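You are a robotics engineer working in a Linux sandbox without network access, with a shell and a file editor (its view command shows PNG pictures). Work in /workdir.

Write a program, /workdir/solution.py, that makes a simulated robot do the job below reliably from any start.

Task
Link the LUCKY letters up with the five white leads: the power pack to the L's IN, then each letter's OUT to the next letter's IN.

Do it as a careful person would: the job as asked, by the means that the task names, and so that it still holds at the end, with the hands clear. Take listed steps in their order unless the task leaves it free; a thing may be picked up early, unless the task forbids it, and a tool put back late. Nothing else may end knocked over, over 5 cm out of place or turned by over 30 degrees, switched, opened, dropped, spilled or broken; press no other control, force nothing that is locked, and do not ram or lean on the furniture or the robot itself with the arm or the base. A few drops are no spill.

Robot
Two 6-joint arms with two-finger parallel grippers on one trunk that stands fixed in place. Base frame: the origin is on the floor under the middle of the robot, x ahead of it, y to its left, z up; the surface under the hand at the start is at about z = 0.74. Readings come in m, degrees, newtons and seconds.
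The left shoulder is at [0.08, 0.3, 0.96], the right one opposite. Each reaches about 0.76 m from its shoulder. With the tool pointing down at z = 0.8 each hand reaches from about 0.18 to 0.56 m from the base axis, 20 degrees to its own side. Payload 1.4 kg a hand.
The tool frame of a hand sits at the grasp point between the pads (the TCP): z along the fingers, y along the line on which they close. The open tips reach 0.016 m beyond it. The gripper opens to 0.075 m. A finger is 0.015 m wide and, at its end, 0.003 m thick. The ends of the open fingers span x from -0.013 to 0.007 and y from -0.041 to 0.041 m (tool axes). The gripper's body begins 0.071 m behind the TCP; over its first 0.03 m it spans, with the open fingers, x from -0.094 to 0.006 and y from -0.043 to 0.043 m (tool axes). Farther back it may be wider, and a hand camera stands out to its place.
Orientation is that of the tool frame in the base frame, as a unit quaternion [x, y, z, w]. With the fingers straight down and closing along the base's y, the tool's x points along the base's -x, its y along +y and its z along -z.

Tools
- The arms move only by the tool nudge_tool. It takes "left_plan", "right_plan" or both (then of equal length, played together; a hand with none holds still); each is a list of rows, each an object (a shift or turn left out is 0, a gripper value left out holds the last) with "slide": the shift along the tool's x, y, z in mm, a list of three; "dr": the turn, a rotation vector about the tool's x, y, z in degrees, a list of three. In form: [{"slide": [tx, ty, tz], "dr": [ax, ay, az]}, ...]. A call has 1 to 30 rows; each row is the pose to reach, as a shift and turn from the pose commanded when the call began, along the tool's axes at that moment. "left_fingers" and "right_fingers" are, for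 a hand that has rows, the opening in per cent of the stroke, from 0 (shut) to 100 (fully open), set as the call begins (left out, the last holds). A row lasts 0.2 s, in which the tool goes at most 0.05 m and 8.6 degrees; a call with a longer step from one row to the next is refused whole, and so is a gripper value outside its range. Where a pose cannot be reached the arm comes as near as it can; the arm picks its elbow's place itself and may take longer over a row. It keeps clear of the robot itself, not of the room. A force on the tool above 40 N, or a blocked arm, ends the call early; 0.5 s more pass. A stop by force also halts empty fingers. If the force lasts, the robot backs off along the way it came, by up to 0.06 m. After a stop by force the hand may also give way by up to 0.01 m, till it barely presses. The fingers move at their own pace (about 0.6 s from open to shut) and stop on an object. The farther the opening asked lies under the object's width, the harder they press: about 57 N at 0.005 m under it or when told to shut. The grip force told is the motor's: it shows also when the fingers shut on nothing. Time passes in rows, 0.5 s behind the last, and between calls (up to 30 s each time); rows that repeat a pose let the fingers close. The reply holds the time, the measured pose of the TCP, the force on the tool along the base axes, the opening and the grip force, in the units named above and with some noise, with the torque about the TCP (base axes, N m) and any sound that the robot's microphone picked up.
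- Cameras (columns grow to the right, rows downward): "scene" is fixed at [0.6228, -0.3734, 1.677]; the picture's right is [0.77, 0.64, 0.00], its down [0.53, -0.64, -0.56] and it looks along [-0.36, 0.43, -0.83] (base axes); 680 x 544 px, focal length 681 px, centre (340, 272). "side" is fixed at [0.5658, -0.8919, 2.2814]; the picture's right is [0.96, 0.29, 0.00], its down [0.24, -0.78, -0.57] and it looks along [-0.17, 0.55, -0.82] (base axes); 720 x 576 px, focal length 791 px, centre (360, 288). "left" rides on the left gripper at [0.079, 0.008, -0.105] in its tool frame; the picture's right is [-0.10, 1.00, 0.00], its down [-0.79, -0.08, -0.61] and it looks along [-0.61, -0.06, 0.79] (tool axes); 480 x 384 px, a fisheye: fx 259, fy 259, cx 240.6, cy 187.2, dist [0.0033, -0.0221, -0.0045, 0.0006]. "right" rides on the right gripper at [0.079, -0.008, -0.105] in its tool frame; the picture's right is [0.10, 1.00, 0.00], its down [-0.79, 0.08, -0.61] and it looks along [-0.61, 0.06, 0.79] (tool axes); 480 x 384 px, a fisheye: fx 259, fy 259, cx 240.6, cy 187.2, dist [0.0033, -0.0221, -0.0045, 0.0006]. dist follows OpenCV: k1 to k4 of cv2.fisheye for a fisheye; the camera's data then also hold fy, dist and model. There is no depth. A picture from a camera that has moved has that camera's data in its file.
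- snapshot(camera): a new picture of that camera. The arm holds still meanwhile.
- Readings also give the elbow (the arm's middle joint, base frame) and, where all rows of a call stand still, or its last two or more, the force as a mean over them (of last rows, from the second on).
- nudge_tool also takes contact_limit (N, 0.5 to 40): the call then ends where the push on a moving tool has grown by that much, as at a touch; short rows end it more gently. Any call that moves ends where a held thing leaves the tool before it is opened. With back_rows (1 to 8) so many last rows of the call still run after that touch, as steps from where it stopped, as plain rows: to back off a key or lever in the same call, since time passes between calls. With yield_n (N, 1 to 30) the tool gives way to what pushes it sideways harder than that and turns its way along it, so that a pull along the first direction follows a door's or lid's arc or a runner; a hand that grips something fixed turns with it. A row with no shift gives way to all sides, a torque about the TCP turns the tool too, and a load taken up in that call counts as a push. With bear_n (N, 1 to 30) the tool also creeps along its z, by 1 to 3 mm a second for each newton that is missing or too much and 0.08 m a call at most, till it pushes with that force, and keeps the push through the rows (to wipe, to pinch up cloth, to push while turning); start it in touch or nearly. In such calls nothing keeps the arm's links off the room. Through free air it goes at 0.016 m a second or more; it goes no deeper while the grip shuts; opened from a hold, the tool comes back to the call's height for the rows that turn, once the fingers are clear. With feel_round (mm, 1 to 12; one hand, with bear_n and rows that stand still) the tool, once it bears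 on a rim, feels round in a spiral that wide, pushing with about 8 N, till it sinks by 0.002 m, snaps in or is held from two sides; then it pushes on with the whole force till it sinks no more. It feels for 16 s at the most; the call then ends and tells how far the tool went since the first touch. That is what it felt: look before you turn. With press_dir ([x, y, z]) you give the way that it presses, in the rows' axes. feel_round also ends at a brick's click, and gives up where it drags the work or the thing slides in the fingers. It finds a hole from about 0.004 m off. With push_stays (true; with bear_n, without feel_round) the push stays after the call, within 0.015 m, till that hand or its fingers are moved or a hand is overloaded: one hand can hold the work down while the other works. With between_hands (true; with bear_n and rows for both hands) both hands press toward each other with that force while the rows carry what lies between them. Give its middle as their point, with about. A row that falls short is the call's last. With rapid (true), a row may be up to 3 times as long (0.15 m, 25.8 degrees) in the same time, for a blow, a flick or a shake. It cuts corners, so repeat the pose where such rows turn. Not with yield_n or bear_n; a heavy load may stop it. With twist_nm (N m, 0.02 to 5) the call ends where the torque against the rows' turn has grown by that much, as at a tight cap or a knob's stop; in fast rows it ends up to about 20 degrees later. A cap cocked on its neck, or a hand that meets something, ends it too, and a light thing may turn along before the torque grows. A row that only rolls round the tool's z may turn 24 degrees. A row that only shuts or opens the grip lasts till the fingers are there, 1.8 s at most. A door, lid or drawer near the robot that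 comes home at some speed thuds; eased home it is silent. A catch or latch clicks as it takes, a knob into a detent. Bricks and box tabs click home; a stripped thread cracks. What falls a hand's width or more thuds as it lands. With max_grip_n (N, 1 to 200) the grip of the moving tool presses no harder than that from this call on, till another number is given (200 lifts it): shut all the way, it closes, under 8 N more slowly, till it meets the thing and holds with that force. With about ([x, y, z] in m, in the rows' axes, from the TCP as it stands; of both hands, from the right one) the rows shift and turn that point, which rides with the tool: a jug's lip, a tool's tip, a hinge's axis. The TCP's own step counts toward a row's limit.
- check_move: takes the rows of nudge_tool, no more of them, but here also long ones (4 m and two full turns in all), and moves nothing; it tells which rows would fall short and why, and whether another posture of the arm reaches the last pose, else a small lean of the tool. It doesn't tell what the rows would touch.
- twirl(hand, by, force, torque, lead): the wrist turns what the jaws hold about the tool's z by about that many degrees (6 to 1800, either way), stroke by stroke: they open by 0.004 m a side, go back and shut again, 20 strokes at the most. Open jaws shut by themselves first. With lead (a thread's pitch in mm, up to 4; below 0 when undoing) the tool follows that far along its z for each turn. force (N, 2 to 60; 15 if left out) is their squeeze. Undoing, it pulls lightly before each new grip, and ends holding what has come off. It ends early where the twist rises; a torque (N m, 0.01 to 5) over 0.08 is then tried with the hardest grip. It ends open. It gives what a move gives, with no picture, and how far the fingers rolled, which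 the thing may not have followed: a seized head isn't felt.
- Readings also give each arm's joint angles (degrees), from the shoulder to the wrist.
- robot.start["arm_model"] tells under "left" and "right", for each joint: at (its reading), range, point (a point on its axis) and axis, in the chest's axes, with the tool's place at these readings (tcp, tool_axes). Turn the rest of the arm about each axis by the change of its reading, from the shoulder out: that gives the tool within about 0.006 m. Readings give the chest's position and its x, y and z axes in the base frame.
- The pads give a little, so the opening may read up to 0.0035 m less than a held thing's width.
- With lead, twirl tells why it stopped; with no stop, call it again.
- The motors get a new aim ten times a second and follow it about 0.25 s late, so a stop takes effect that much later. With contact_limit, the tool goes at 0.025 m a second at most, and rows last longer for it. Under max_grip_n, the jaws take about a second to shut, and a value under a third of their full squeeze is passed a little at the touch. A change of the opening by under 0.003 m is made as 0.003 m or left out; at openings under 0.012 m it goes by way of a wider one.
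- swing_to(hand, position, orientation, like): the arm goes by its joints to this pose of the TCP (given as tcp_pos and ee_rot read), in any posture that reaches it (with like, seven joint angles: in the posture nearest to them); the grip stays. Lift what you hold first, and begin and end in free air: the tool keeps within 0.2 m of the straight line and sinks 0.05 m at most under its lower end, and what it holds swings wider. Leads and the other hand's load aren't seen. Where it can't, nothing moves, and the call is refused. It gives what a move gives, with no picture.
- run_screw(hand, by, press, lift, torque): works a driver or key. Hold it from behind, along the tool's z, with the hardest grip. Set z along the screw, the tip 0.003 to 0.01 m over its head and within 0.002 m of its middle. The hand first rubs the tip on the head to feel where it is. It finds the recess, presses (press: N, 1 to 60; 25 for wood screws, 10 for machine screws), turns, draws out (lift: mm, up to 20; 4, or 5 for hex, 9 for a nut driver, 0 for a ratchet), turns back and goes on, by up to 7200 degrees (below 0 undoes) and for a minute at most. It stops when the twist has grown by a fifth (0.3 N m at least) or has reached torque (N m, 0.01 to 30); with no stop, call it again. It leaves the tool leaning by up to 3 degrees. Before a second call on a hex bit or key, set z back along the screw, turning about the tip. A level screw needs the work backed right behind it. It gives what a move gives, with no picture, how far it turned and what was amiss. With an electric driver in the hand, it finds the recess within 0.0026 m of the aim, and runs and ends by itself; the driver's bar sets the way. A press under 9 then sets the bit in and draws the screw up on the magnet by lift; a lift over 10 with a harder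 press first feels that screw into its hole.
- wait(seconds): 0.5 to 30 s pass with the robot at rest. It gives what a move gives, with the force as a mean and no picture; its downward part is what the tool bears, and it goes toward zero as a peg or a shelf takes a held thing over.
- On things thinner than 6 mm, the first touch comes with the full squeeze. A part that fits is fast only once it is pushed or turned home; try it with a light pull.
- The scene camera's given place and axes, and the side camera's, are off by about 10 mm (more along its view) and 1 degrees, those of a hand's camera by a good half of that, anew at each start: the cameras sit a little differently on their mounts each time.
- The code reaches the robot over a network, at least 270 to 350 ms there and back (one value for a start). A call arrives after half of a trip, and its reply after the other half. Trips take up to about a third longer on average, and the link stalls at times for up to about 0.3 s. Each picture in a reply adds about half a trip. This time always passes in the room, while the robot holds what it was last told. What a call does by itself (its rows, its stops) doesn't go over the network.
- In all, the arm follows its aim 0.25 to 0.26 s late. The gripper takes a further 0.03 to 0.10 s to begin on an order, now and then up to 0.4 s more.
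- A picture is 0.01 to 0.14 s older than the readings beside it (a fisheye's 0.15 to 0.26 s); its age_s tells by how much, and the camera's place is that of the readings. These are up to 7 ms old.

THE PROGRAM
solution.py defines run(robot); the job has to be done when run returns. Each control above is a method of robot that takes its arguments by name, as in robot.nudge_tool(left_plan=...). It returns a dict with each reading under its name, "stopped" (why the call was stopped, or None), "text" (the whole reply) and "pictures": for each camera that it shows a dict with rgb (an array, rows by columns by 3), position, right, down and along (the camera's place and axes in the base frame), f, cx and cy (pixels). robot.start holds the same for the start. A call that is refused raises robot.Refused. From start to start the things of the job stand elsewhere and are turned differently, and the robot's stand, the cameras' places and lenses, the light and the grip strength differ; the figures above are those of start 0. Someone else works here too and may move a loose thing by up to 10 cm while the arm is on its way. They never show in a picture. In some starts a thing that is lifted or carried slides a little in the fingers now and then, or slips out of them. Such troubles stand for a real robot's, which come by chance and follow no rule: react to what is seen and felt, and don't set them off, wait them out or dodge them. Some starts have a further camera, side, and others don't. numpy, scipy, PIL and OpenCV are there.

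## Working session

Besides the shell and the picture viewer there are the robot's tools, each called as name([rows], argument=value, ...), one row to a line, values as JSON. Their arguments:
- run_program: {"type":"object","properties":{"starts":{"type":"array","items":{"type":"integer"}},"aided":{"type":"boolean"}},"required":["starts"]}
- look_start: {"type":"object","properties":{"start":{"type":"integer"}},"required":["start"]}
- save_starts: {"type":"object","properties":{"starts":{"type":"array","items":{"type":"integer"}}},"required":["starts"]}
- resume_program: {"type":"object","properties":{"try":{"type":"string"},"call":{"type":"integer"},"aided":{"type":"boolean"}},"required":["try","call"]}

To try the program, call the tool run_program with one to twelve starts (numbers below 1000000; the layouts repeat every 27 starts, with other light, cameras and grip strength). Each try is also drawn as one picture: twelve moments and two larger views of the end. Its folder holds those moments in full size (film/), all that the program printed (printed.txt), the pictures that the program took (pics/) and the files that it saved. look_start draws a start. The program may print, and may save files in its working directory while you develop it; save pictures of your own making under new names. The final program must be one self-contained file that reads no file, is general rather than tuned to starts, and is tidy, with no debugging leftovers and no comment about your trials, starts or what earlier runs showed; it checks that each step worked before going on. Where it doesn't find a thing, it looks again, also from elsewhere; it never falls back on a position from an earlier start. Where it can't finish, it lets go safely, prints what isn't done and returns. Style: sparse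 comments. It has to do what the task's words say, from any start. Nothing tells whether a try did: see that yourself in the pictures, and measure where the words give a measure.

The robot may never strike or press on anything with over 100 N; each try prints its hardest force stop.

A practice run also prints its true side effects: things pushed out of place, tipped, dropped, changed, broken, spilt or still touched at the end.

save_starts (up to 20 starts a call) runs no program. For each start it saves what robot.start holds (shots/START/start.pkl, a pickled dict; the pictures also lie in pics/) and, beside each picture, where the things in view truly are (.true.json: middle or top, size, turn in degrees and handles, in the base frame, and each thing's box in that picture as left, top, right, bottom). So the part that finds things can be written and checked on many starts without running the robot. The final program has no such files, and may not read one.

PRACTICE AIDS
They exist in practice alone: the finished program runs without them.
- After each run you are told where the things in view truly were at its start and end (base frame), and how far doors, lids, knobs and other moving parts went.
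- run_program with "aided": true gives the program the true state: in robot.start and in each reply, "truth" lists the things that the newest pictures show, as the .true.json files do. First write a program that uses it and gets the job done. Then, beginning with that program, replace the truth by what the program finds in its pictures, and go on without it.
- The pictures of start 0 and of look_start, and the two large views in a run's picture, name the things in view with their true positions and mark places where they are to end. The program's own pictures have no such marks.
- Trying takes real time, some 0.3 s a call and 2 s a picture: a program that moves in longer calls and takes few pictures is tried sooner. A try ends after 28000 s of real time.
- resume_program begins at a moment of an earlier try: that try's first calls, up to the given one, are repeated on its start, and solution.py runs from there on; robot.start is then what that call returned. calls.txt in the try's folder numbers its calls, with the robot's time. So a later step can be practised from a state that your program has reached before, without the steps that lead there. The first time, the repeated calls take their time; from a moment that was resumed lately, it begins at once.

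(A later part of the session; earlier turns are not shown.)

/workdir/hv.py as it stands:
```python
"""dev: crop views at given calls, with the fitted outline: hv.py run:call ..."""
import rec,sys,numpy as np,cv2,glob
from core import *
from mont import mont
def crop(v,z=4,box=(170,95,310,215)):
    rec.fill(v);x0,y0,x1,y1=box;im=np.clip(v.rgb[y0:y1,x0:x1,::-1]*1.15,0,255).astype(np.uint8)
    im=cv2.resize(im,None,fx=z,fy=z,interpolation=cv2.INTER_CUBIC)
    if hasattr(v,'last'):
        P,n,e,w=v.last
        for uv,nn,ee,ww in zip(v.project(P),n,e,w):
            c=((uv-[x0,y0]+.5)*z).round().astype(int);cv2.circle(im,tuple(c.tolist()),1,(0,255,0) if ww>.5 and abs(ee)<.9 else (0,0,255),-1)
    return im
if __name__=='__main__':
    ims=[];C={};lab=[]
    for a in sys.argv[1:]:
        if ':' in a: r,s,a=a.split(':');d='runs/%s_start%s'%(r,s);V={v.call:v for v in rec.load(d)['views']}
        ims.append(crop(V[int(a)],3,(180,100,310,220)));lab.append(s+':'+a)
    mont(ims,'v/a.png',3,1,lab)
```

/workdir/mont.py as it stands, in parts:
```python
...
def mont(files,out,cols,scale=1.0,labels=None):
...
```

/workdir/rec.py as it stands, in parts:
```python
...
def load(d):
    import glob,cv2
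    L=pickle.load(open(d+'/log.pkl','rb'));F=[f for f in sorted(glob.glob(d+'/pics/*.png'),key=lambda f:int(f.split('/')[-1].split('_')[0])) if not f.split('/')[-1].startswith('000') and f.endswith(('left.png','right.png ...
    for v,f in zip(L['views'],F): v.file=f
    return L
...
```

```bash
cd /workdir; sed -n 236,348p runs/018_start33/out.txt | cut -c1-200
```

```text
[294] MAP 10 S5(519,-130,0)>4 (365,-319,15) (450,-164,-20)>3 (432,-208,-17)>2 (400,-28,50)>0
[294] direct 4 [399.56 -28.44 746.1 ] yaw 50 right turn 0 strain 0.56
[297]   over [-6.09 -2.58 34.33] refit [-0.15 -0.29 -0.09] 0.88127154 4
[299]   over [-2.01 -1.3  -0.87] refit [-0.03  0.11 -0.34] 0.68258333 4
[301]   over [-0.44 -0.39 -1.4 ] refit [-0.01 -0.24  0.98] 0.48809338 4
[302]   down [-1.65 -0.7  -0.01] [-0.5 -1.5  6.3]
[303]   shut [-1.74 -0.44  0.45] [-10.96  -0.    22.24] 0.0113
[304]    held [-11.62   0.45  21.58] [-46.88  -0.31] q 0.83 gap 11.3 marks 4
[308]    held [-10.88  -0.28  22.35] [-45.14  -0.3 ] q 0.70 gap 11.3 marks 8
[308]   run up
[310]    held [-10.63  -0.17  22.58] [-45.55  -0.53] q 0.82 gap 11.3 marks 7
[310]   tip [-8.54  4.38  0.38] [-6.8 -2.4  3.2]
[310]   run up
[312]    held [-10.89  -0.25  22.32] [-45.3   -0.48] q 0.65 gap 11.3 marks 7
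[312]   tip [-8.18  1.54  0.42] [-6.3 -2.7  1.9]
[312]   run up
[314]    held [-10.97  -0.01  22.24] [-45.48  -0.28] q 0.69 gap 11.3 marks 7
[314]   tip [-7.76  0.75 -0.28] [-6.4 -2.4  2.1]
[314]   tip [-7.76  0.75 -0.28] [-6.4 -2.4  2.1]
[316]    held [-10.81  -0.    22.39] [-44.93  -0.24] q 0.99 gap 11.3 marks 7
[316]   tip [-5.63  0.59 -0.75] [-6.3 -1.8  3. ]
[318]    held [-10.85  -0.29  22.34] [-45.84  -0.07] q 0.85 gap 11.3 marks 7
[318]   tip [-3.52  0.56 -0.95] [-7.3 -2.9  2.8]
[320]    held [-10.92  -0.17  22.26] [-45.32  -0.12] q 0.93 gap 11.3 marks 6
[320]   tip [-0.8   0.9  -0.64] [-6.5 -2.8  2.3]
[322]    held [-11.16   0.29  22.01] [-45.96  -0.29] q 0.90 gap 11.3 marks 6
[322]   tip [1.69 0.1  0.11] [-8.8 -3.1  2.3]
[324]    held [-10.68   0.08  22.5 ] [-45.4   -0.35] q 0.80 gap 11.3 marks 6
[324]   tip [ 2.22  0.12 -0.28] [-9.4 -2.2  4.1]
[324]   tip [ 2.22  0.12 -0.28] [-9.4 -2.2  4.1]
[324]   press 2
[326]    held [-10.76   0.49  22.41] [-45.29  -0.29] q 0.73 gap 11.3 marks 6
[326]   tip [ 2.11  0.09 -0.25] [-8.8 -3.1  2.5]
[326]   press 6
[328]    held [-10.86  -0.1   22.3 ] [-45.72  -0.52] q 0.83 gap 11.3 marks 6
[328]   tip [ 3.04 -0.12 -0.06] [-10.8  -3.1   2.2]
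[328]   press 11
[329]   tip [ 6.28 -1.27  1.18] [-18.3  -5.2   2. ]
[329]   press 16
[330]   tip [ 9.23 -1.93  1.99] [-25.3  -7.    4.2]
[330]   press 20
[331]   tip [11.7  -2.51  3.21] [-31.1  -7.5   4.7]
[331]   press 23
[340]   socket 3 out -0.3 q 0.88 [0.   0.39] dy -0.10
[340]   socket 4 out 1.7 q 0.94 [-0.14 -0.11] dy -0.05
[340]   socket 5 out -0.3 q 1.00 [0.  0.1] dy 0.02
[340] MAP 11 S4(517,-59,0)>1 S5(519,-130,0)>0 (446,-162,-18)>4 (365,-319,14) (432,-208,-18)>2
[340] direct 4 [517.08 -59.18 764.89] yaw -0 right turn 0 strain 0.49
[343]   over [-5.63  0.08 36.27] refit 7
[345]   over [ 1.01 -2.47  0.67] refit 6
[347]   over [ 1.1  -1.11  0.11] refit 6
[349]   down [ 0.5  -1.58 -0.11] [ 1.  -1.   4.2]
[350]   shut [ 1.41 -1.05  0.81] [-8.38  0.   20.58] 0.0113
[350]   tip [ 7.24 -1.37 -0.12] [ 0.4  0.1 -0.2]
[350]   press 2
[352]    held [-8.96  0.28 20.02] [-42.96  -0.19] q 0.83 gap 11.3 marks 6
[352]   tip [ 6.34  0.02 -0.13] [-6.3 -3.3  1. ]
[352]   press 6
[354]    held [-9.05  0.21 19.92] [-42.75  -0.25] q 0.88 gap 11.3 marks 6
[354]   tip [ 6.41 -0.17 -0.1 ] [-8.  -0.6  0.2]
[354]   press 11
[355]   tip [ 7.78 -0.69  1.31] [-12.1  -2.4  -0.4]
[355]   press 16
[356]   tip [ 8.92 -1.62  2.31] [-17.4  -2.6   0.6]
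[356]   press 20
[357]   tip [10.33 -2.25  3.21] [-22.3  -3.    1.1]
[357]   press 23
[358]   tip [11.15 -2.75  3.76] [-30.2  -5.1   1.9]
[358]   press 25
[359]   tip [11.68 -2.92  4.2 ] [-31.2  -6.    2. ]
[359]   press 26
[360]   tip [11.99 -3.05  4.33] [-32.3  -6.4   3.1]
[360]   press 26
[361]   tip [12.19 -3.13  4.34] [-33.9  -5.9   3.4]
[361]   press 12
[362]   tip [ 8.69 -1.27  0.83] [-20.8  -4.2   4.4]
[362]   press 26
[363]   tip [12.5  -2.92  4.13] [-26.6  -0.7   3.1]
[363]   press 12
[364]   tip [ 8.67 -1.22  0.82] [-20.3  -6.7   4.9]
[364]   press 27
[365]   tip [12.71 -2.71  4.53] [-30.9  -5.5   1.8]
[373]   socket 3 out -0.5 q 0.84 [-0.11  0.22] dy -0.10
[373]   socket 4 out 2.0 q 0.91 [-0.04  0.06] dy -0.05
[373]   socket 5 out -0.2 q 1.00 [-0.14  0.37] dy 0.02
[373] MAP 12 S4(517,-59,0)>1 S5(519,-130,0)>0 (446,-162,-18)>4 (365,-320,13) (432,-208,-18)>2
[373] direct 4 [516.86 -59.09 765.06] yaw -0 right turn 0 strain 0.49
[376]   over [-3.15 -2.09 36.29] refit 7
[378]   over [-1.05 -0.7   0.68] refit 6
[379]   down [-1.23 -0.76  0.57] [0.4 2.  4.5]
[380]   shut [-1.13 -0.26  1.17] [-9.95  0.   22.64] 0.0113
[380]   tip [ 7.03 -0.27  0.06] [-1.   0.6  0.4]
[380]   press 2
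[382]    held [-10.01   0.09  22.57] [-43.15  -0.14] q 0.89 gap 11.3 marks 6
[382]   tip [ 7.23 -0.06 -0.31] [-8.1 -2.8  1.4]
[382]   press 6
[384]    held [-10.36  -0.18  22.24] [-43.21  -0.34] q 0.78 gap 11.3 marks 6
[384]   tip [ 7.17 -0.14 -0.32] [-11.7  -5.1   3.4]
[384]   press 11
[385]   tip [ 8.93 -1.45  1.02] [-18.7  -4.6   4.6]
[385]   press 16
[386]   tip [10.19 -2.12  2.25] [-24.4  -5.2   3.9]
[386]   press 20
[387]   tip [11.52 -2.75  3.21] [-25.6  -4.2   2.5]
[387]   press 23
[388]   tip [12.25 -2.81  3.74] [-29.4  -4.    3. ]
[388]   press 25
[389]   tip [12.82 -3.12  4.22] [-34.1  -7.    3.4]
[389]   press 26
[398]   socket 3 out -0.3 q 0.84 [0.02 0.25] dy -0.10
[398]   socket 4 out 1.9 q 0.91 [ 0.1 -0.1] dy -0.05
[398]   socket 5 out -0.3 q 1.00 [-0.17  0.15] dy 0.02
[398] MAP 13 S4(517,-59,0)>1 S5(519,-130,0)>0 (447,-162,-18)>4 (365,-319,14) (432,-208,-18)>2
```

```bash
cd /workdir; sed -n 1,12p runs/018_start33/out.txt | cut -c1-260; cat pc.py mont.py rec.py; ls runs/018_start33 | head -20; ls runs/018_start33/pics | sed -n 1,5p
```

```text
[33] row (np.int64(90), 90, 90) [519.55 202.96  -2.76] 
    [-0.06  0.68 -0.05 -1.48 -1.3  -1.5  -0.13 -0.21 -0.14] [ 2.63  3.12  2.33 -8.53  0.73  3.41] 
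    [ 0.82  0.49  0.2   2.83  2.26  0.63  0.05 -0.5   0.05] [-2.12 -4.42 -8.31  8.53 -0.73 -0.03]
[38] MAP 0 (309,140,37)>4 (409,29,-11)>2 (421,74,-10)>1 (389,-56,-10) (338,101,36)>0
[38] direct 0 [309.14 140.22 746.1 ] yaw 37 left turn 0 strain 0.60
[40] SHORT n: row 1 (row 1: the arm would meet the robot's body; short by 0.009 m and 0.0 degrees)
[46] MAP 1 (309,140,37)>4 (421,74,-10)>3 (389,-56,-10) (409,28,-11)>1 (338,101,37)>0
[46] direct 0 [309.26 140.15 746.1 ] yaw 37 left turn 0 strain 0.60
[48] SHORT n: row 1 (row 1: the arm would meet the robot's body; short by 0.009 m and 0.0 degrees)
[54] MAP 2 (309,140,38)>4 (412,27,-10)>2 (418,75,-12)>1 (386,-57,-17) (338,102,37)>0
[54] direct 0 [309.06 140.35 746.09] yaw 38 left turn 0 strain 0.61
[54] DETOUR Plug [309.06 140.35 746.09] left [ 0. 15.  0.] [459.55 203.12 746.1 ]
import rec,sys,numpy as np
from core import *
L=rec.load(sys.argv[1]);C=L['calls']
for i in range(int(sys.argv[2]),int(sys.argv[3])+1):
    k,kw,r=C[i-1]
    if k!='nudge_tool': continue
    s='left' if 'left_plan' in kw else 'right';R=Rotation.from_quat(r[s+'_ee_rot']).as_matrix();row=kw[s+'_plan'][-1]
    print(i,s[0],len(kw[s+'_plan']),np.array(r[s+'_tcp_pos'])*1000,np.degrees(rotvec(R@attitude(0,np.radians(46)).T)).round(1),'F',r[s+'_ft_force'],'gap',r[s+'_finger_gap'],r[s+'_joint angles'],'row',np.round(row['slide']),np.round(row['dr']))
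import sys,cv2,numpy as np
def mont(files,out,cols,scale=1.0,labels=None):
    ims=[cv2.imread(f) if isinstance(f,str) else f for f in files]
    ims=[cv2.resize(i,None,fx=scale,fy=scale,interpolation=cv2.INTER_AREA if scale<1 else cv2.INTER_CUBIC) for i in ims]
    h=max(i.shape[0] for i in ims); w=max(i.shape[1] for i in ims)
    rows=(len(ims)+cols-1)//cols
    M=np.zeros((rows*h,cols*w,3),np.uint8)
    for k,i in enumerate(ims):
        if i.ndim==2: i=cv2.cvtColor(i,cv2.COLOR_GRAY2BGR)
        r,c=divmod(k,cols); M[r*h:r*h+i.shape[0],c*w:c*w+i.shape[1]]=i
        t=labels[k] if labels else (files[k][-22:] if isinstance(files[k],str) else str(k))
        cv2.putText(M,str(t),(c*w+3,r*h+14),0,0.45,(0,255,255),1)
    cv2.imwrite(out,M)
if __name__=='__main__':
    mont(sys.argv[4:],sys.argv[1],int(sys.argv[2]),float(sys.argv[3]))
"""dev: recording proxy"""
import pickle,copy,numpy as np,core
np.set_printoptions(suppress=True,linewidth=200,precision=2)
class Rec:
    def __init__(s,robot):
        s.robot=robot;s.start=robot.start;s.Refused=robot.Refused;s.calls=[];s.f=open('out.txt','w');s.views=[];s.n=0;s.last=robot.start;s.keep={}
        o=core.View.__init__
        def init(v,*a): o(v,*a);v.call=s.n;v.truth=s.last.get('truth');s.views.append(v)
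        core.View.__init__=init
    def __getattr__(s,k):
        def call(**kw):
            r=getattr(s.robot,k)(**kw)
            s.n+=1
            s.last=r;s.calls.append((k,kw,{a:b for a,b in r.items() if a!='pictures'}))
            if r.get('stopped'): s.log('STOP',r['stopped'][:110])
            if 'out of reach' in r.get('text',''): s.log('SHORT',r['text'][r['text'].find('out of reach'):].split('\n')[0][45:150])
            return r
        return call
    def log(s,*a): print('[%d]'%s.n,*a,file=s.f,flush=True)
    def dump(s,**kw):
        for v in s.views: v.rgb=v.white=None;v.lens={a:b for a,b in v.lens.items() if a!='rgb'}
        pickle.dump(dict(calls=s.calls,views=s.views,start={a:b for a,b in s.start.items() if a!='pictures'},**kw,**s.keep),open('log.pkl','wb'))
def load(d):
    import glob,cv2
    L=pickle.load(open(d+'/log.pkl','rb'));F=[f for f in sorted(glob.glob(d+'/pics/*.png'),key=lambda f:int(f.split('/')[-1].split('_')[0])) if not f.split('/')[-1].startswith('000') and f.endswith(('left.png','right.png'))]
    for v,f in zip(L['views'],F): v.file=f
    return L
def fill(v):
    import cv2
    if v.rgb is None:
        v.rgb=cv2.imread(v.file)[...,::-1].copy();w=v.rgb[...,2]-np.float32(.45)*v.rgb[...,0];v.white=np.maximum(w,w/4)
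    return v
calls.txt
film
film.png
log.pkl
map00.png
map01.png
map02.png
map03.png
map04.png
map05.png
map06.png
map07.png
map08.png
map09.png
map10.png
map11.png
map12.png
map13.png
map14.png
map15.png
000_left.json
000_left.png
000_right.json
000_right.png
000_scene.json
```

```bash
cd /workdir; python3 - <<'E'
import rec,cv2,numpy as np
from mont import mont
L=rec.load('runs/018_start33');V={v.call:v for v in L['views']}
print(sorted(V)[100:160])
ims=[];lab=[]
for c in (294,308,320,328,340,343):
    v=V[c];im=cv2.imread(v.file)
    im=im[60:260,110:370] if c not in(294,340) else cv2.resize(im,(260,208),interpolation=cv2.INTER_AREA)
    ims.append(cv2.resize(im,None,fx=2.2,fy=2.2,interpolation=cv2.INTER_CUBIC));lab.append(str(c))
mont(ims,'v/a.png',3,1,lab)
E
```

```text
[277, 279, 281, 292, 294, 297, 299, 301, 304, 308, 310, 312, 314, 316, 318, 320, 322, 324, 326, 328, 338, 340, 343, 345, 347, 352, 354, 371, 373, 376, 378, 382, 384, 396, 398, 401, 403, 405, 409, 411, 423, 425, 428, 430, 434, 436, 448, 450, 453, 455, 457, 461, 463, 475, 477, 480, 482, 486, 488, 500]
```

View /workdir/v/a.png

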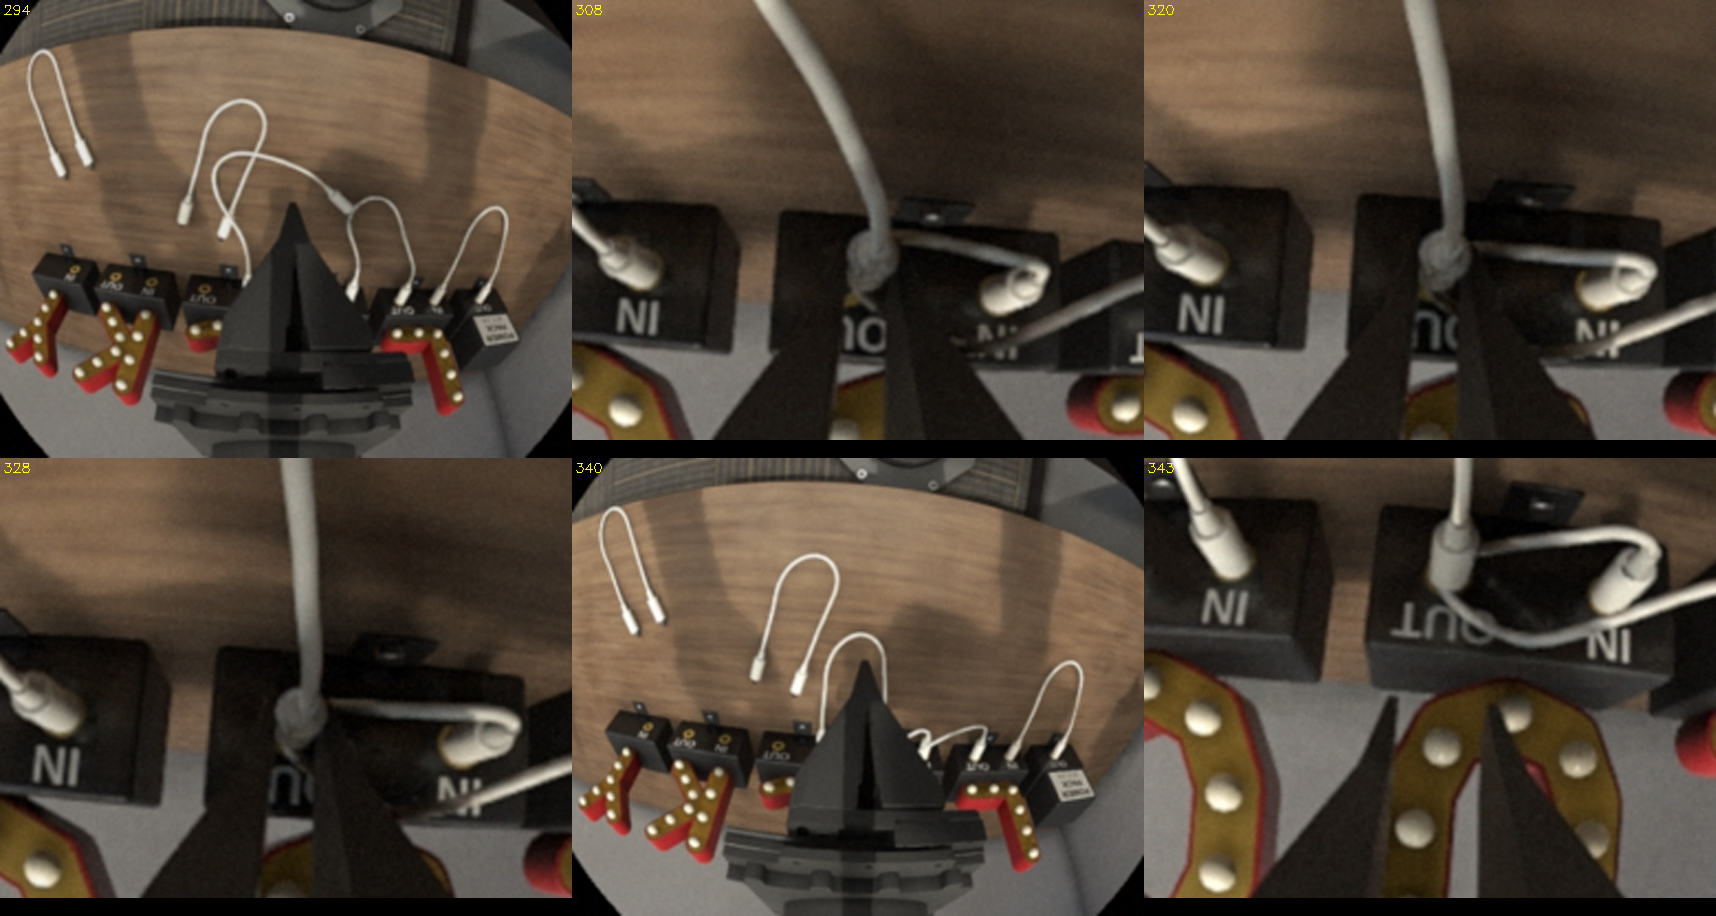

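```bash
cd /workdir; grep -n "MAP\|LINK\|direct\|FAILED\|SNAP\|ROOM\|DETOUR\|STOP\|SHORT" runs/018_start34/out.txt | cut -c1-200 | head -70
```

```text
4:[38] MAP 0 (433,179,31)>3 (364,-70,20) (345,-23,18) (457,137,31)>0 (418,41,-4)>5 (414,-7,-5)>4
5:[38] direct 0 [432.84 178.6  746.11] yaw 31 left turn 0 strain 0.53
38:[71]   SNAP
42:[80] MAP 1 S0(472,204,0)>4 (344,-22,22) (364,-69,22) (414,-7,-4)>5 (457,134,-5)>0 (418,41,-5)>3
43:[80] direct 1 [456.69 133.56 746.08] yaw -5 left turn 0 strain 0.52
73:[109]   SNAP
78:[118] MAP 2 S0(472,204,0)>1 S1(471,121,0)>0 (345,-24,16) (364,-69,24) (414,-7,-6)>5 (418,41,-4)>4
79:[118] LINK 0 [(0, 1, True), (1, 0, True)]
81:[122] MAP 3 (344,-20,22)>1 (362,-65,21)>0 (417,41,-5)>4 (358,-196,-33) (414,-7,-5)>2
82:[122] direct 3 [414.04  -6.7  746.09] yaw -5 right turn 0 strain 1.26
119:[156]   SNAP
124:[166] MAP 4 S3(472,-4,0)>2 (362,-65,22)>4 (436,57,14)>0 (358,-196,-33) (344,-21,21)>1
125:[166] direct 2 [436.12  56.59 746.1 ] yaw 14 left turn 0 strain 0.51
158:[196]   SNAP
165:[205] MAP 5 S2(472,67,0)>1 S3(472,-4,0)>0 (344,-21,22)>3 (362,-65,22)>2 (357,-196,-33)
166:[205] LINK 1 [(2, 3, True), (3, 2, True)]
168:[210] MAP 6 (362,-64,21)>1 (344,-19,21)>0 (358,-194,-33)>4 (391,-291,-14)>5 (332,-235,-33)>2 (399,-241,-10)>3
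169:[210] direct 5 [361.81 -64.48 746.1 ] yaw 21 right turn 0 strain 0.58
201:[241]   SNAP
207:[250] MAP 7 S5(472,-129,0)>4 (358,-194,-33)>2 (332,-235,-32)>1 (390,-290,-14)>5 (346,-7,71)>0 (398,-241,-10)>3
208:[250] direct 4 [345.55  -7.11 746.11] yaw 71 right turn 0 strain 0.70
240:[281]   SNAP
247:[290] MAP 8 S4(471,-58,0)>1 S5(472,-129,0)>0 (358,-195,-33)>4 (391,-292,-14)>5 (332,-236,-33)>2 (399,-241,-10)>3
248:[290] LINK 2 [(4, 5, True), (5, 4, True)]
250:[294] MAP 9 (358,-193,-33)>3 (399,-241,-10)>2 (391,-288,-10)>1 (332,-234,-32)>0
251:[294] ROOM 3 [ 398.8  -240.92  746.08]
252:[294] DETOUR Plug [ 398.8  -240.92  746.08] right [ 0. 15.  0.] [ 411.31 -322.77  746.1 ]
259:[312] MAP 10 (332,-230,-30)>1 (358,-193,-33)>0 (395,-288,33)>3 (409,-322,-2)>2
260:[312] direct 7 [ 332.01 -229.9   746.11] yaw -30 right turn 0 strain 0.71
261:[314] SHORT n: row 1 (row 1: the arm would meet the robot's body; short by 0.007 m and 1.0 degrees)
263:[320] MAP 11 (332,-230,-30)>1 (358,-194,-33)>0 (395,-289,32)>3 (410,-322,-2)>2
264:[320] direct 7 [ 332.09 -230.15  746.11] yaw -30 right turn 0 strain 0.71
265:[322] SHORT n: row 1 (row 1: the arm would meet the robot's body; short by 0.004 m and 0.0 degrees)
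267:[328] MAP 12 (332,-230,-30)>1 (358,-194,-32)>0 (395,-289,33)>3 (410,-322,-2)>2
268:[328] direct 7 [ 332.13 -230.2   746.1 ] yaw -30 right turn 0 strain 0.71
269:[328] DETOUR Plug [ 332.13 -230.2   746.1 ] right [ 0. 15.  0.] [ 411.33 -253.77  746.1 ]
276:[348] MAP 13 (382,-179,20)>1 (419,-244,10)>0 (395,-289,33)>3 (409,-322,-2)>2
277:[348] direct 7 [ 418.7  -243.98  746.08] yaw 10 right turn 20 strain 0.66
309:[378]   SNAP
314:[387] MAP 14 S7(472,-254,0)>1 (385,-163,49)>0 (410,-322,-3)>3 (395,-288,33)>2
315:[387] direct 6 [ 385.06 -162.83  746.11] yaw 49 right turn 0 strain 0.63
325:[401] FAILED 6
328:[410] MAP 15 S7(472,-254,0)>3 (395,-289,34)>2 (410,-322,-3)>1 (439,-170,22)>0 (341,-331,-144)
329:[410] direct 6 [ 439.11 -170.05  746.09] yaw 22 right turn 0 strain 0.59
363:[442]   SNAP
369:[451] MAP 16 S6(472,-183,0)>1 S7(472,-254,0)>0 (395,-289,34)>3 (410,-322,-3)>2 (341,-332,-142)
370:[451] LINK 3 [(6, 7, True), (7, 6, True)]
372:[455] MAP 17 (410,-322,-3)>1 (395,-288,34)>0
373:[455] direct 9 [ 409.72 -321.81  746.09] yaw -3 right turn 0 strain 0.73
389:[473] FAILED 9
391:[482] MAP 18 (435,-371,-2)>1 (394,-310,57)>0
392:[482] direct 8 [ 393.66 -310.21  746.08] yaw 57 right turn 0 strain 0.57
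425:[512]   SNAP
430:[521] MAP 19 S8(472,-307,0)>1 (440,-379,-73)>0
431:[521] direct 9 [ 440.32 -378.84  746.09] yaw -73 right turn 0 strain 0.56
450:[543] FAILED 9
453:[552] MAP 20 S8(472,-308,0)>1 (440,-380,-50)>0
454:[552] direct 9 [ 440.45 -380.19  746.1 ] yaw -50 right turn 0 strain 0.57
461:[568] MAP 21 S8(472,-308,0)>1 (439,-379,-50)>0
462:[568] direct 9 [ 438.71 -378.77  746.09] yaw -50 right turn 0 strain 0.57
463:[568] DETOUR Cord [ 417.21 -351.32  746.1 ] right [ 0. 30.  0.] [ 351.3  -378.76  746.1 ]
472:[590] MAP 22 S8(472,-308,0)>1 (394,-381,-40)>0
473:[590] direct 9 [ 394.07 -381.29  746.1 ] yaw -40 right turn 20 strain 0.74
478:[602] MAP 23 S8(472,-307,0)>1 (395,-381,-40)>0
479:[602] direct 9 [ 395.07 -381.    746.1 ] yaw -40 right turn -20 strain 0.59
483:[611] MAP 24 S8(472,-308,0)>1 (395,-381,-40)>0
484:[611] direct 9 [ 395.07 -380.9   746.1 ] yaw -40 right turn 0 strain 0.67
485:[611] DETOUR Cord [ 369.34 -357.35  746.1 ] right [0. 0. 0.] [ 351.3  -378.76  746.1 ]
494:[629] MAP 25 S8(472,-308,0)>1 (399,-377,-40)>0
495:[629] direct 9 [ 399.07 -377.42  746.1 ] yaw -40 right turn 0 strain 0.66
```

```bash
cd /workdir; awk -F'[][]' '($2>=385 && $2<=402) || ($2>=455 && $2<=475) || ($2>=520 && $2<=545)' runs/018_start34/out.txt | cut -c1-180
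```

```text
[387]   socket 5 out -0.6 q 1.00 [0.15 0.01] dy -0.10
[387]   socket 7 out -0.9 q 0.97 [-0.19 -0.2 ] dy 0.02
[387] MAP 14 S7(472,-254,0)>1 (385,-163,49)>0 (410,-322,-3)>3 (395,-288,33)>2
[387] direct 6 [ 385.06 -162.83  746.11] yaw 49 right turn 0 strain 0.63
[390]   over [ 0.67  3.01 42.13] refit [ 0.01  0.25 -0.02] 1.0 4
[392]   over [3.52 5.14 3.76] refit [0.17 0.33 0.21] 0.875 3
[394]   over [-0.86 -0.24 -0.07] refit [ 0.14 -0.13 -0.23] 0.96875 3
[395]   down [-2.1   0.08  0.82] [-2.  -2.   8.8]
[396]   shut [-0.03  2.08  2.84] [-6.42 -0.   21.98] 0.0109
[397]    held [-5.16  0.46 22.97] [-34.42   0.65] q 0.67 gap 10.9 marks 3
[401]    narrow 0.53
[401]    held [-5.23  0.69 22.9 ] [-31.79   0.85] q 0.53 gap 10.9 marks 6
[401]   run up
[401] FAILED 6
[455]   socket 7 out -0.3 q 1.00 [0.07 0.13] dy -0.10
[455] MAP 17 (410,-322,-3)>1 (395,-288,34)>0
[455] direct 9 [ 409.72 -321.81  746.09] yaw -3 right turn 0 strain 0.73
[458]   over [ 0.15  0.81 39.02] refit [ 0.43  0.25 -0.22] 0.96875 6
[460]   over [2.68 3.06 1.67] refit [ 0.24  0.24 -0.1 ] 0.90625 5
[462]   over [-0.1   0.68 -0.78] refit [ 0.18  0.2  -0.32] 1.0 5
[463]   down [-2.71  1.35  0.83] [-3.4 -0.8 10.4]
[464]   shut [-0.97  2.74  1.58] [-9.48  0.   22.98] 0.0109
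[465]    narrow 0.53
[465]    held [-6.94  0.49 18.53] [-40.43  -0.13] q 0.80 gap 10.9 marks 4
[469]    held [-7.18 -0.44 18.33] [-39.78  -0.16] q 0.80 gap 10.9 marks 4
[469]   run up
[471]    held [-6.95 -0.3  18.54] [-39.62  -0.11] q 0.80 gap 10.9 marks 4
[471]   tip [-4.13  3.75 -1.92] [-5.7 -0.6  3.8]
[471]   run up
[473]    held [-5.07  0.9  20.04] [-34.83   0.57] q 0.85 gap 10.9 marks 4
[473]   tip [-2.89  1.31 -1.14] [-6.4  0.2  4.5]
[473]   run up
[473] FAILED 9
[521]   socket 7 out -0.4 q 1.00 [0.07 0.07] dy -0.10
[521]   socket 8 out -1.0 q 1.00 [ 0.3  -0.23] dy -0.04
[521] MAP 19 S8(472,-307,0)>1 (440,-379,-73)>0
[521] direct 9 [ 440.32 -378.84  746.09] yaw -73 right turn 0 strain 0.56
[524]   over [ 7.55  2.09 41.07] refit [-0.26 -0.48 -0.21] 0.59375 2
[526]   over [5.49 4.95 3.32] refit [ 0.05  0.04 -0.08] 0.46875 1
[528]   over [-1.74  1.1  -1.17] refit [0.01 0.12 0.24] 0.43695876 1
[530]   over [-2.79 -1.48 -0.04] refit [-0.04  0.08 -0.05] 0.3785288 1
[532]   over [ 0.01 -0.54  1.05] refit [-0.07 -0.13  0.19] 0.5 1
[533]   down [-1.74 -0.55  0.64] [-0.8  0.9  6.7]
[534]   shut [-0.02  0.62  1.92] [-9.32 -0.   22.45] 0.0112
[535]    narrow 0.33
[535]    held [-9.41 -0.84 22.35] [-45.23   0.01] q 0.33 gap 11.2 marks 1
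[539]    narrow 0.43
[539]    held [-10.56   2.06  21.22] [-44.53  -0.  ] q 0.43 gap 11.2 marks 2
[539]   run up
[541]    narrow 0.12
[541]    held [-9.25  0.25 22.52] [-44.46   0.02] q 0.12 gap 11.2 marks 3
[541]   tip [0.78 3.91 3.22] [-5.  -0.5  2.7]
[541]   run up
[543]    narrow 0.38
[543]    held [-10.58   1.99  21.19] [-46.33  -0.09] q 0.38 gap 11.2 marks 3
[543] FAILED 9
```

```bash
cd /workdir; python3 hv.py 018:34:397 401 465 469 471 473 535 539 541 543 524 532; grep -n "gap" runs/018_start34/out.txt | grep held | awk '{print $1, $(NF-2)}' | tr '\n' ' ' | cut -c1-1500
```

```text
12:[50] 10.5 13:[54] 10.5 15:[56] 10.5 18:[58] 10.5 20:[60] 10.5 22:[62] 10.5 24:[64] 10.5 28:[66] 10.5 31:[68] 10.5 49:[90] 10.9 50:[94] 10.9 52:[96] 10.9 55:[98] 10.9 57:[100] 10.9 59:[102] 10.9 63:[104] 10.9 66:[106] 10.9 87:[131] 10.9 88:[135] 10.9 90:[137] 10.9 93:[139] 10.9 96:[141] 10.9 99:[143] 10.9 101:[145] 10.9 103:[147] 10.9 105:[149] 10.9 109:[151] 10.9 112:[153] 10.9 130:[174] 10.9 131:[178] 10.9 133:[180] 10.9 136:[182] 10.9 138:[184] 10.9 140:[186] 10.9 142:[188] 10.9 146:[190] 10.9 149:[192] 10.9 175:[220] 10.9 176:[224] 10.9 178:[226] 10.9 181:[228] 10.9 183:[230] 10.9 185:[232] 10.9 187:[234] 10.9 191:[236] 10.9 194:[238] 10.9 214:[260] 10.9 215:[264] 10.9 217:[266] 10.9 220:[268] 10.9 222:[270] 10.9 224:[272] 10.9 226:[274] 10.9 230:[276] 10.9 233:[278] 10.9 283:[358] 10.9 284:[362] 10.9 286:[364] 10.9 289:[366] 10.9 292:[368] 10.9 295:[370] 10.9 297:[372] 10.9 301:[374] 10.9 304:[376] 10.9 321:[397] 10.9 323:[401] 10.9 336:[422] 10.9 337:[426] 10.9 339:[428] 10.9 342:[430] 10.9 345:[432] 10.9 347:[434] 10.9 351:[436] 10.9 354:[438] 10.9 380:[465] 10.9 381:[469] 10.9 383:[471] 10.9 386:[473] 10.9 398:[492] 10.9 399:[496] 10.9 401:[498] 10.9 404:[500] 10.9 407:[502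] 10.9 409:[504] 10.9 413:[506] 10.9 416:[508] 10.9 440:[535] 11.2 442:[539] 11.2 445:[541] 11.2 449:[543] 11.2 
```

View /workdir/v/a.png

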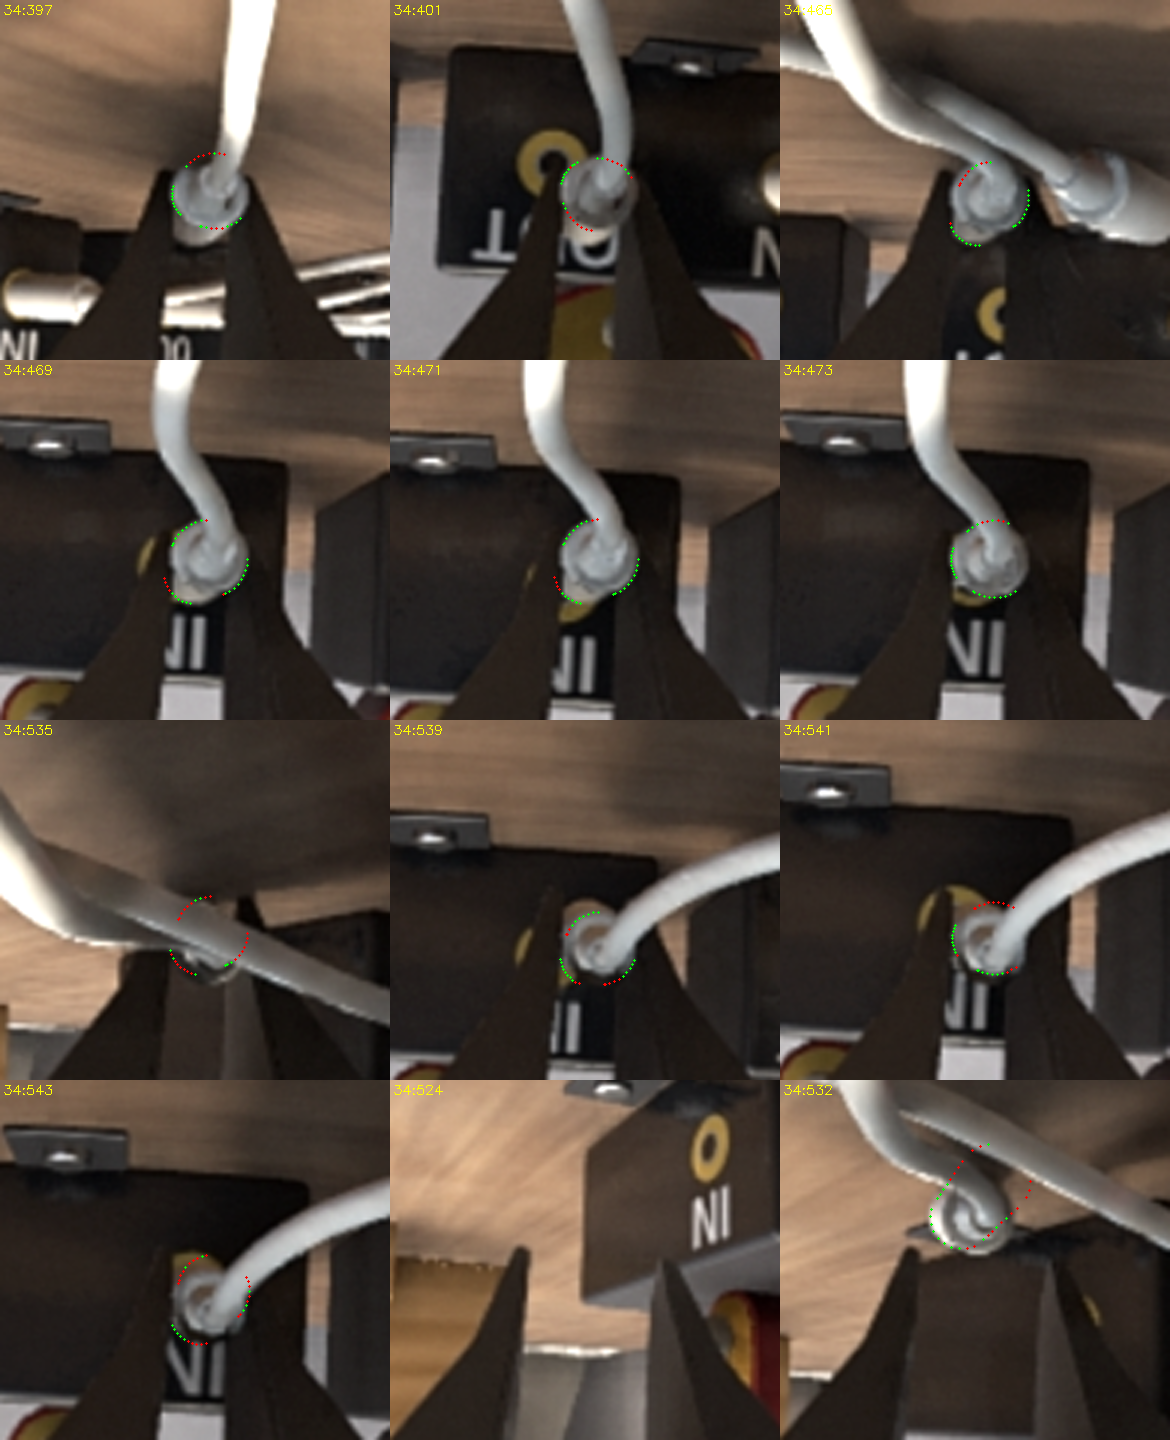

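```bash
cd /workdir; python3 hv.py 018:34:394 420 422 426 460 462 492 496 356 358 362 368; grep -n "down\|shut" runs/018_start34/out.txt | cut -c1-120 | head -40
```

```text
10:[48]   down [-0.4   0.58 -0.4 ] [-0.5 -0.1  4.9]
11:[49]   shut [-0.01  0.88 -0.17] [-9.99 -0.   20.5 ] 0.0105
47:[88]   down [-0.75  1.66 -0.61] [ 0.7 -0.4  4.9]
48:[89]   shut [-0.24  2.27 -0.49] [-10.91   0.    20.88] 0.0109
85:[129]   down [-1.8  -1.67  0.67] [-1.2  0.6  4.9]
86:[130]   shut [-1.67 -1.56  1.26] [-10.21   0.    22.98] 0.0109
128:[172]   down [-1.64  1.17 -0.52] [-1.6 -0.5  4.8]
129:[173]   shut [-1.94  0.67 -0.11] [-11.5    0.    22.08] 0.0109
173:[218]   down [-1.05  1.19  1.25] [-1.1 -0.1  7.8]
174:[219]   shut [-0.64  2.3   1.61] [-8.92  0.   21.85] 0.0109
212:[258]   down [-1.29  0.25  1.48] [-1.5 -0.8  7. ]
213:[259]   shut [-3.08  1.43  2.12] [-8.4  -0.   22.14] 0.0109
255:[300]   down [-1.4  -0.56 -1.45] [ 0.9 -0.9  3.2]
256:[301]   shut [-1.   -1.03 -1.16] [-14.74   0.    14.02] 0.0109
273:[336]   down [-1.23 -0.09 -1.06] [ 0.9 -0.7  5. ]
274:[337]   shut [-3.04 -3.08 -0.56] [-14.94   0.    14.66] 0.0109
281:[356]   down [-0.43 -0.61  0.65] [-2.6 -2.2  8.3]
282:[357]   shut [0.72 1.92 1.79] [-7.37 -0.   21.19] 0.0109
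319:[395]   down [-2.1   0.08  0.82] [-2.  -2.   8.8]
320:[396]   shut [-0.03  2.08  2.84] [-6.42 -0.   21.98] 0.0109
334:[420]   down [-1.09 -0.82  0.64] [-0.6  0.8  5.6]
335:[421]   shut [-0.38 -0.62  1.43] [-9.12  0.   22.54] 0.0109
377:[463]   down [-2.71  1.35  0.83] [-3.4 -0.8 10.4]
378:[464]   shut [-0.97  2.74  1.58] [-9.48  0.   22.98] 0.0109
396:[490]   down [-1.2   1.36  0.65] [ 0.  -0.8  5.4]
397:[491]   shut [-1.04  5.54  1.46] [-5.78 -0.   19.18] 0.0109
437:[533]   down [-1.74 -0.55  0.64] [-0.8  0.9  6.7]
438:[534]   shut [-0.02  0.62  1.92] [-9.32 -0.   22.45] 0.0112
468:[578]   down [-0.53  0.12 -0.15] [-0.7 -1.2  5.7]
469:[579]   shut [-3.63 -3.21  0.03] [-13.16   0.    18.62] 0.0014
490:[621]   down [-0.05  0.37 -0.59] [-0.6 -1.5  2.5]
491:[622]   shut [ 0.64  2.35 -0.28] [-14.82  -0.    11.18] 0.0051
513:[663]   down [ 0.38  1.68 -1.16] [-0.5  0.6  2.4]
514:[664]   shut [ 1.28  4.64 -0.65] [-15.42  -0.    10.73] 0.0048
567:[738]   down [-1.24 -0.14  0.37] [0.5 0.3 2.7]
568:[739]   shut [1.18 1.72 1.62] [-12.89  -0.    16.32] 0.0112
589:[782]   down [-0.38  0.92 -1.52] [-0.1 -1.3  5.5]
590:[783]   shut [ 0.81  2.68 -1.15] [-13.92  -0.    13.88] 0.0034
611:[826]   down [-0.36  1.63  0.21] [-0.4  0.9  4. ]
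612:[827]   shut [ 0.31  5.36 -0.04] [-15.5   -0.    11.39] 0.0048Traceback (most recent call last):
  File "/workdir/hv.py", line 17, in <module>
    ims.append(crop(V[int(a)],3,(180,100,310,220)));lab.append(s+':'+a)
                    ~^^^^^^^^
KeyError: 420
```

View /workdir/v/a.png

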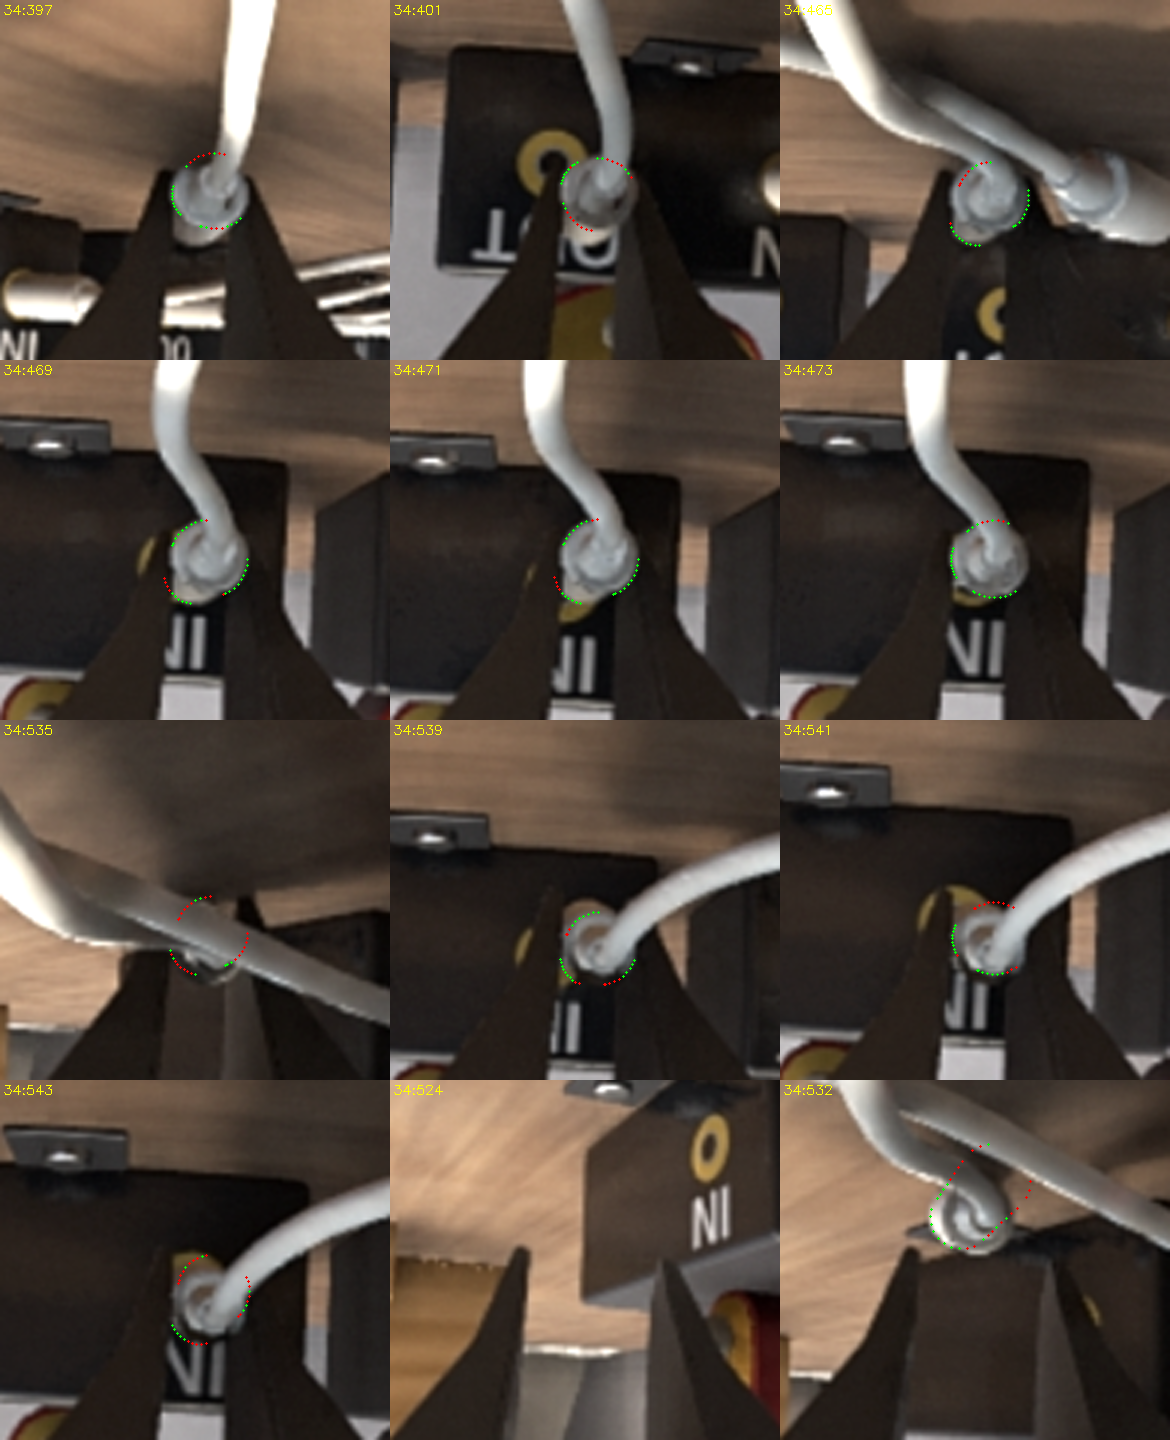

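```bash
cd /workdir; python3 hv.py 018:34:394 397 422 426 460 462 492 496 358 362 368 465; sed -n 1,3p runs/018_start34/out.txt;  awk -F'[][]' '($2>=484 && $2<=500) || ($2>=350 && $2<=364)' runs/018_start34/out.txt | cut -c1-180
```

```text
[33] row (np.int64(89), 89, 89) [471.43 204.21  -0.21] 
    [ 0.34  0.57  0.07 -1.51  0.7   5.12 -0.06  0.23  0.05] [ 3.4   1.61 -2.11 -6.72  3.03  3.  ] 
    [ 0.09  0.81  0.24  1.38 -0.28  1.21 -0.64 -0.1   0.08] [-3.25 -0.5   1.52  6.72 -3.03  2.73]
[351]   over [-0.17  3.94 40.7 ] refit [ 0.18  0.63 -0.4 ] 1.0 8
[353]   over [2.1  3.71 2.28] refit [0.21 0.35 0.15] 0.875 6
[355]   over [-0.53 -1.26 -0.49] refit [0.06 0.09 0.02] 0.96875 5
[356]   down [-0.43 -0.61  0.65] [-2.6 -2.2  8.3]
[357]   shut [0.72 1.92 1.79] [-7.37 -0.   21.19] 0.0109
[358]    held [-7.97  0.08 20.63] [-41.96  -0.05] q 0.93 gap 10.9 marks 5
[362]    held [-8.31  0.19 20.31] [-41.9   -0.01] q 0.87 gap 10.9 marks 8
[362]   run up
[364]    held [-8.2  -0.18 20.41] [-42.17  -0.15] q 0.90 gap 10.9 marks 8
[364]   tip [-0.91  5.51  2.84] [-5.2  0.8  3.3]
[364]   run up
[485]   over [ 2.52  2.9  40.7 ] refit [-0.38  0.38  0.02] 1.0 4
[487]   over [4.95 3.08 2.1 ] refit [ 0.32  0.26 -0.09] 0.84375 4
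[489]   over [-0.3   1.06 -1.24] refit [-0.05  0.26  0.05] 0.96875 3
[490]   down [-1.2   1.36  0.65] [ 0.  -0.8  5.4]
[491]   shut [-1.04  5.54  1.46] [-5.78 -0.   19.18] 0.0109
[492]    held [-6.56 -0.29 18.46] [-42.19   0.15] q 0.77 gap 10.9 marks 4
[496]    held [-6.95  0.09 18.11] [-41.72   0.24] q 0.90 gap 10.9 marks 4
[496]   run up
[498]    held [-6.51 -0.24 18.51] [-41.58   0.07] q 0.90 gap 10.9 marks 4
[498]   tip [-2.94  2.63  0.53] [-5.1  0.1  3.1]
[498]   run up
[500]    held [-6.2   0.11 18.76] [-38.45   0.17] q 0.87 gap 10.9 marks 4
[500]   tip [-2.04  0.55  0.31] [-5.9 -1.   3. ]
[500]   tip [-2.04  0.55  0.31] [-5.9 -1.   3. ]
```

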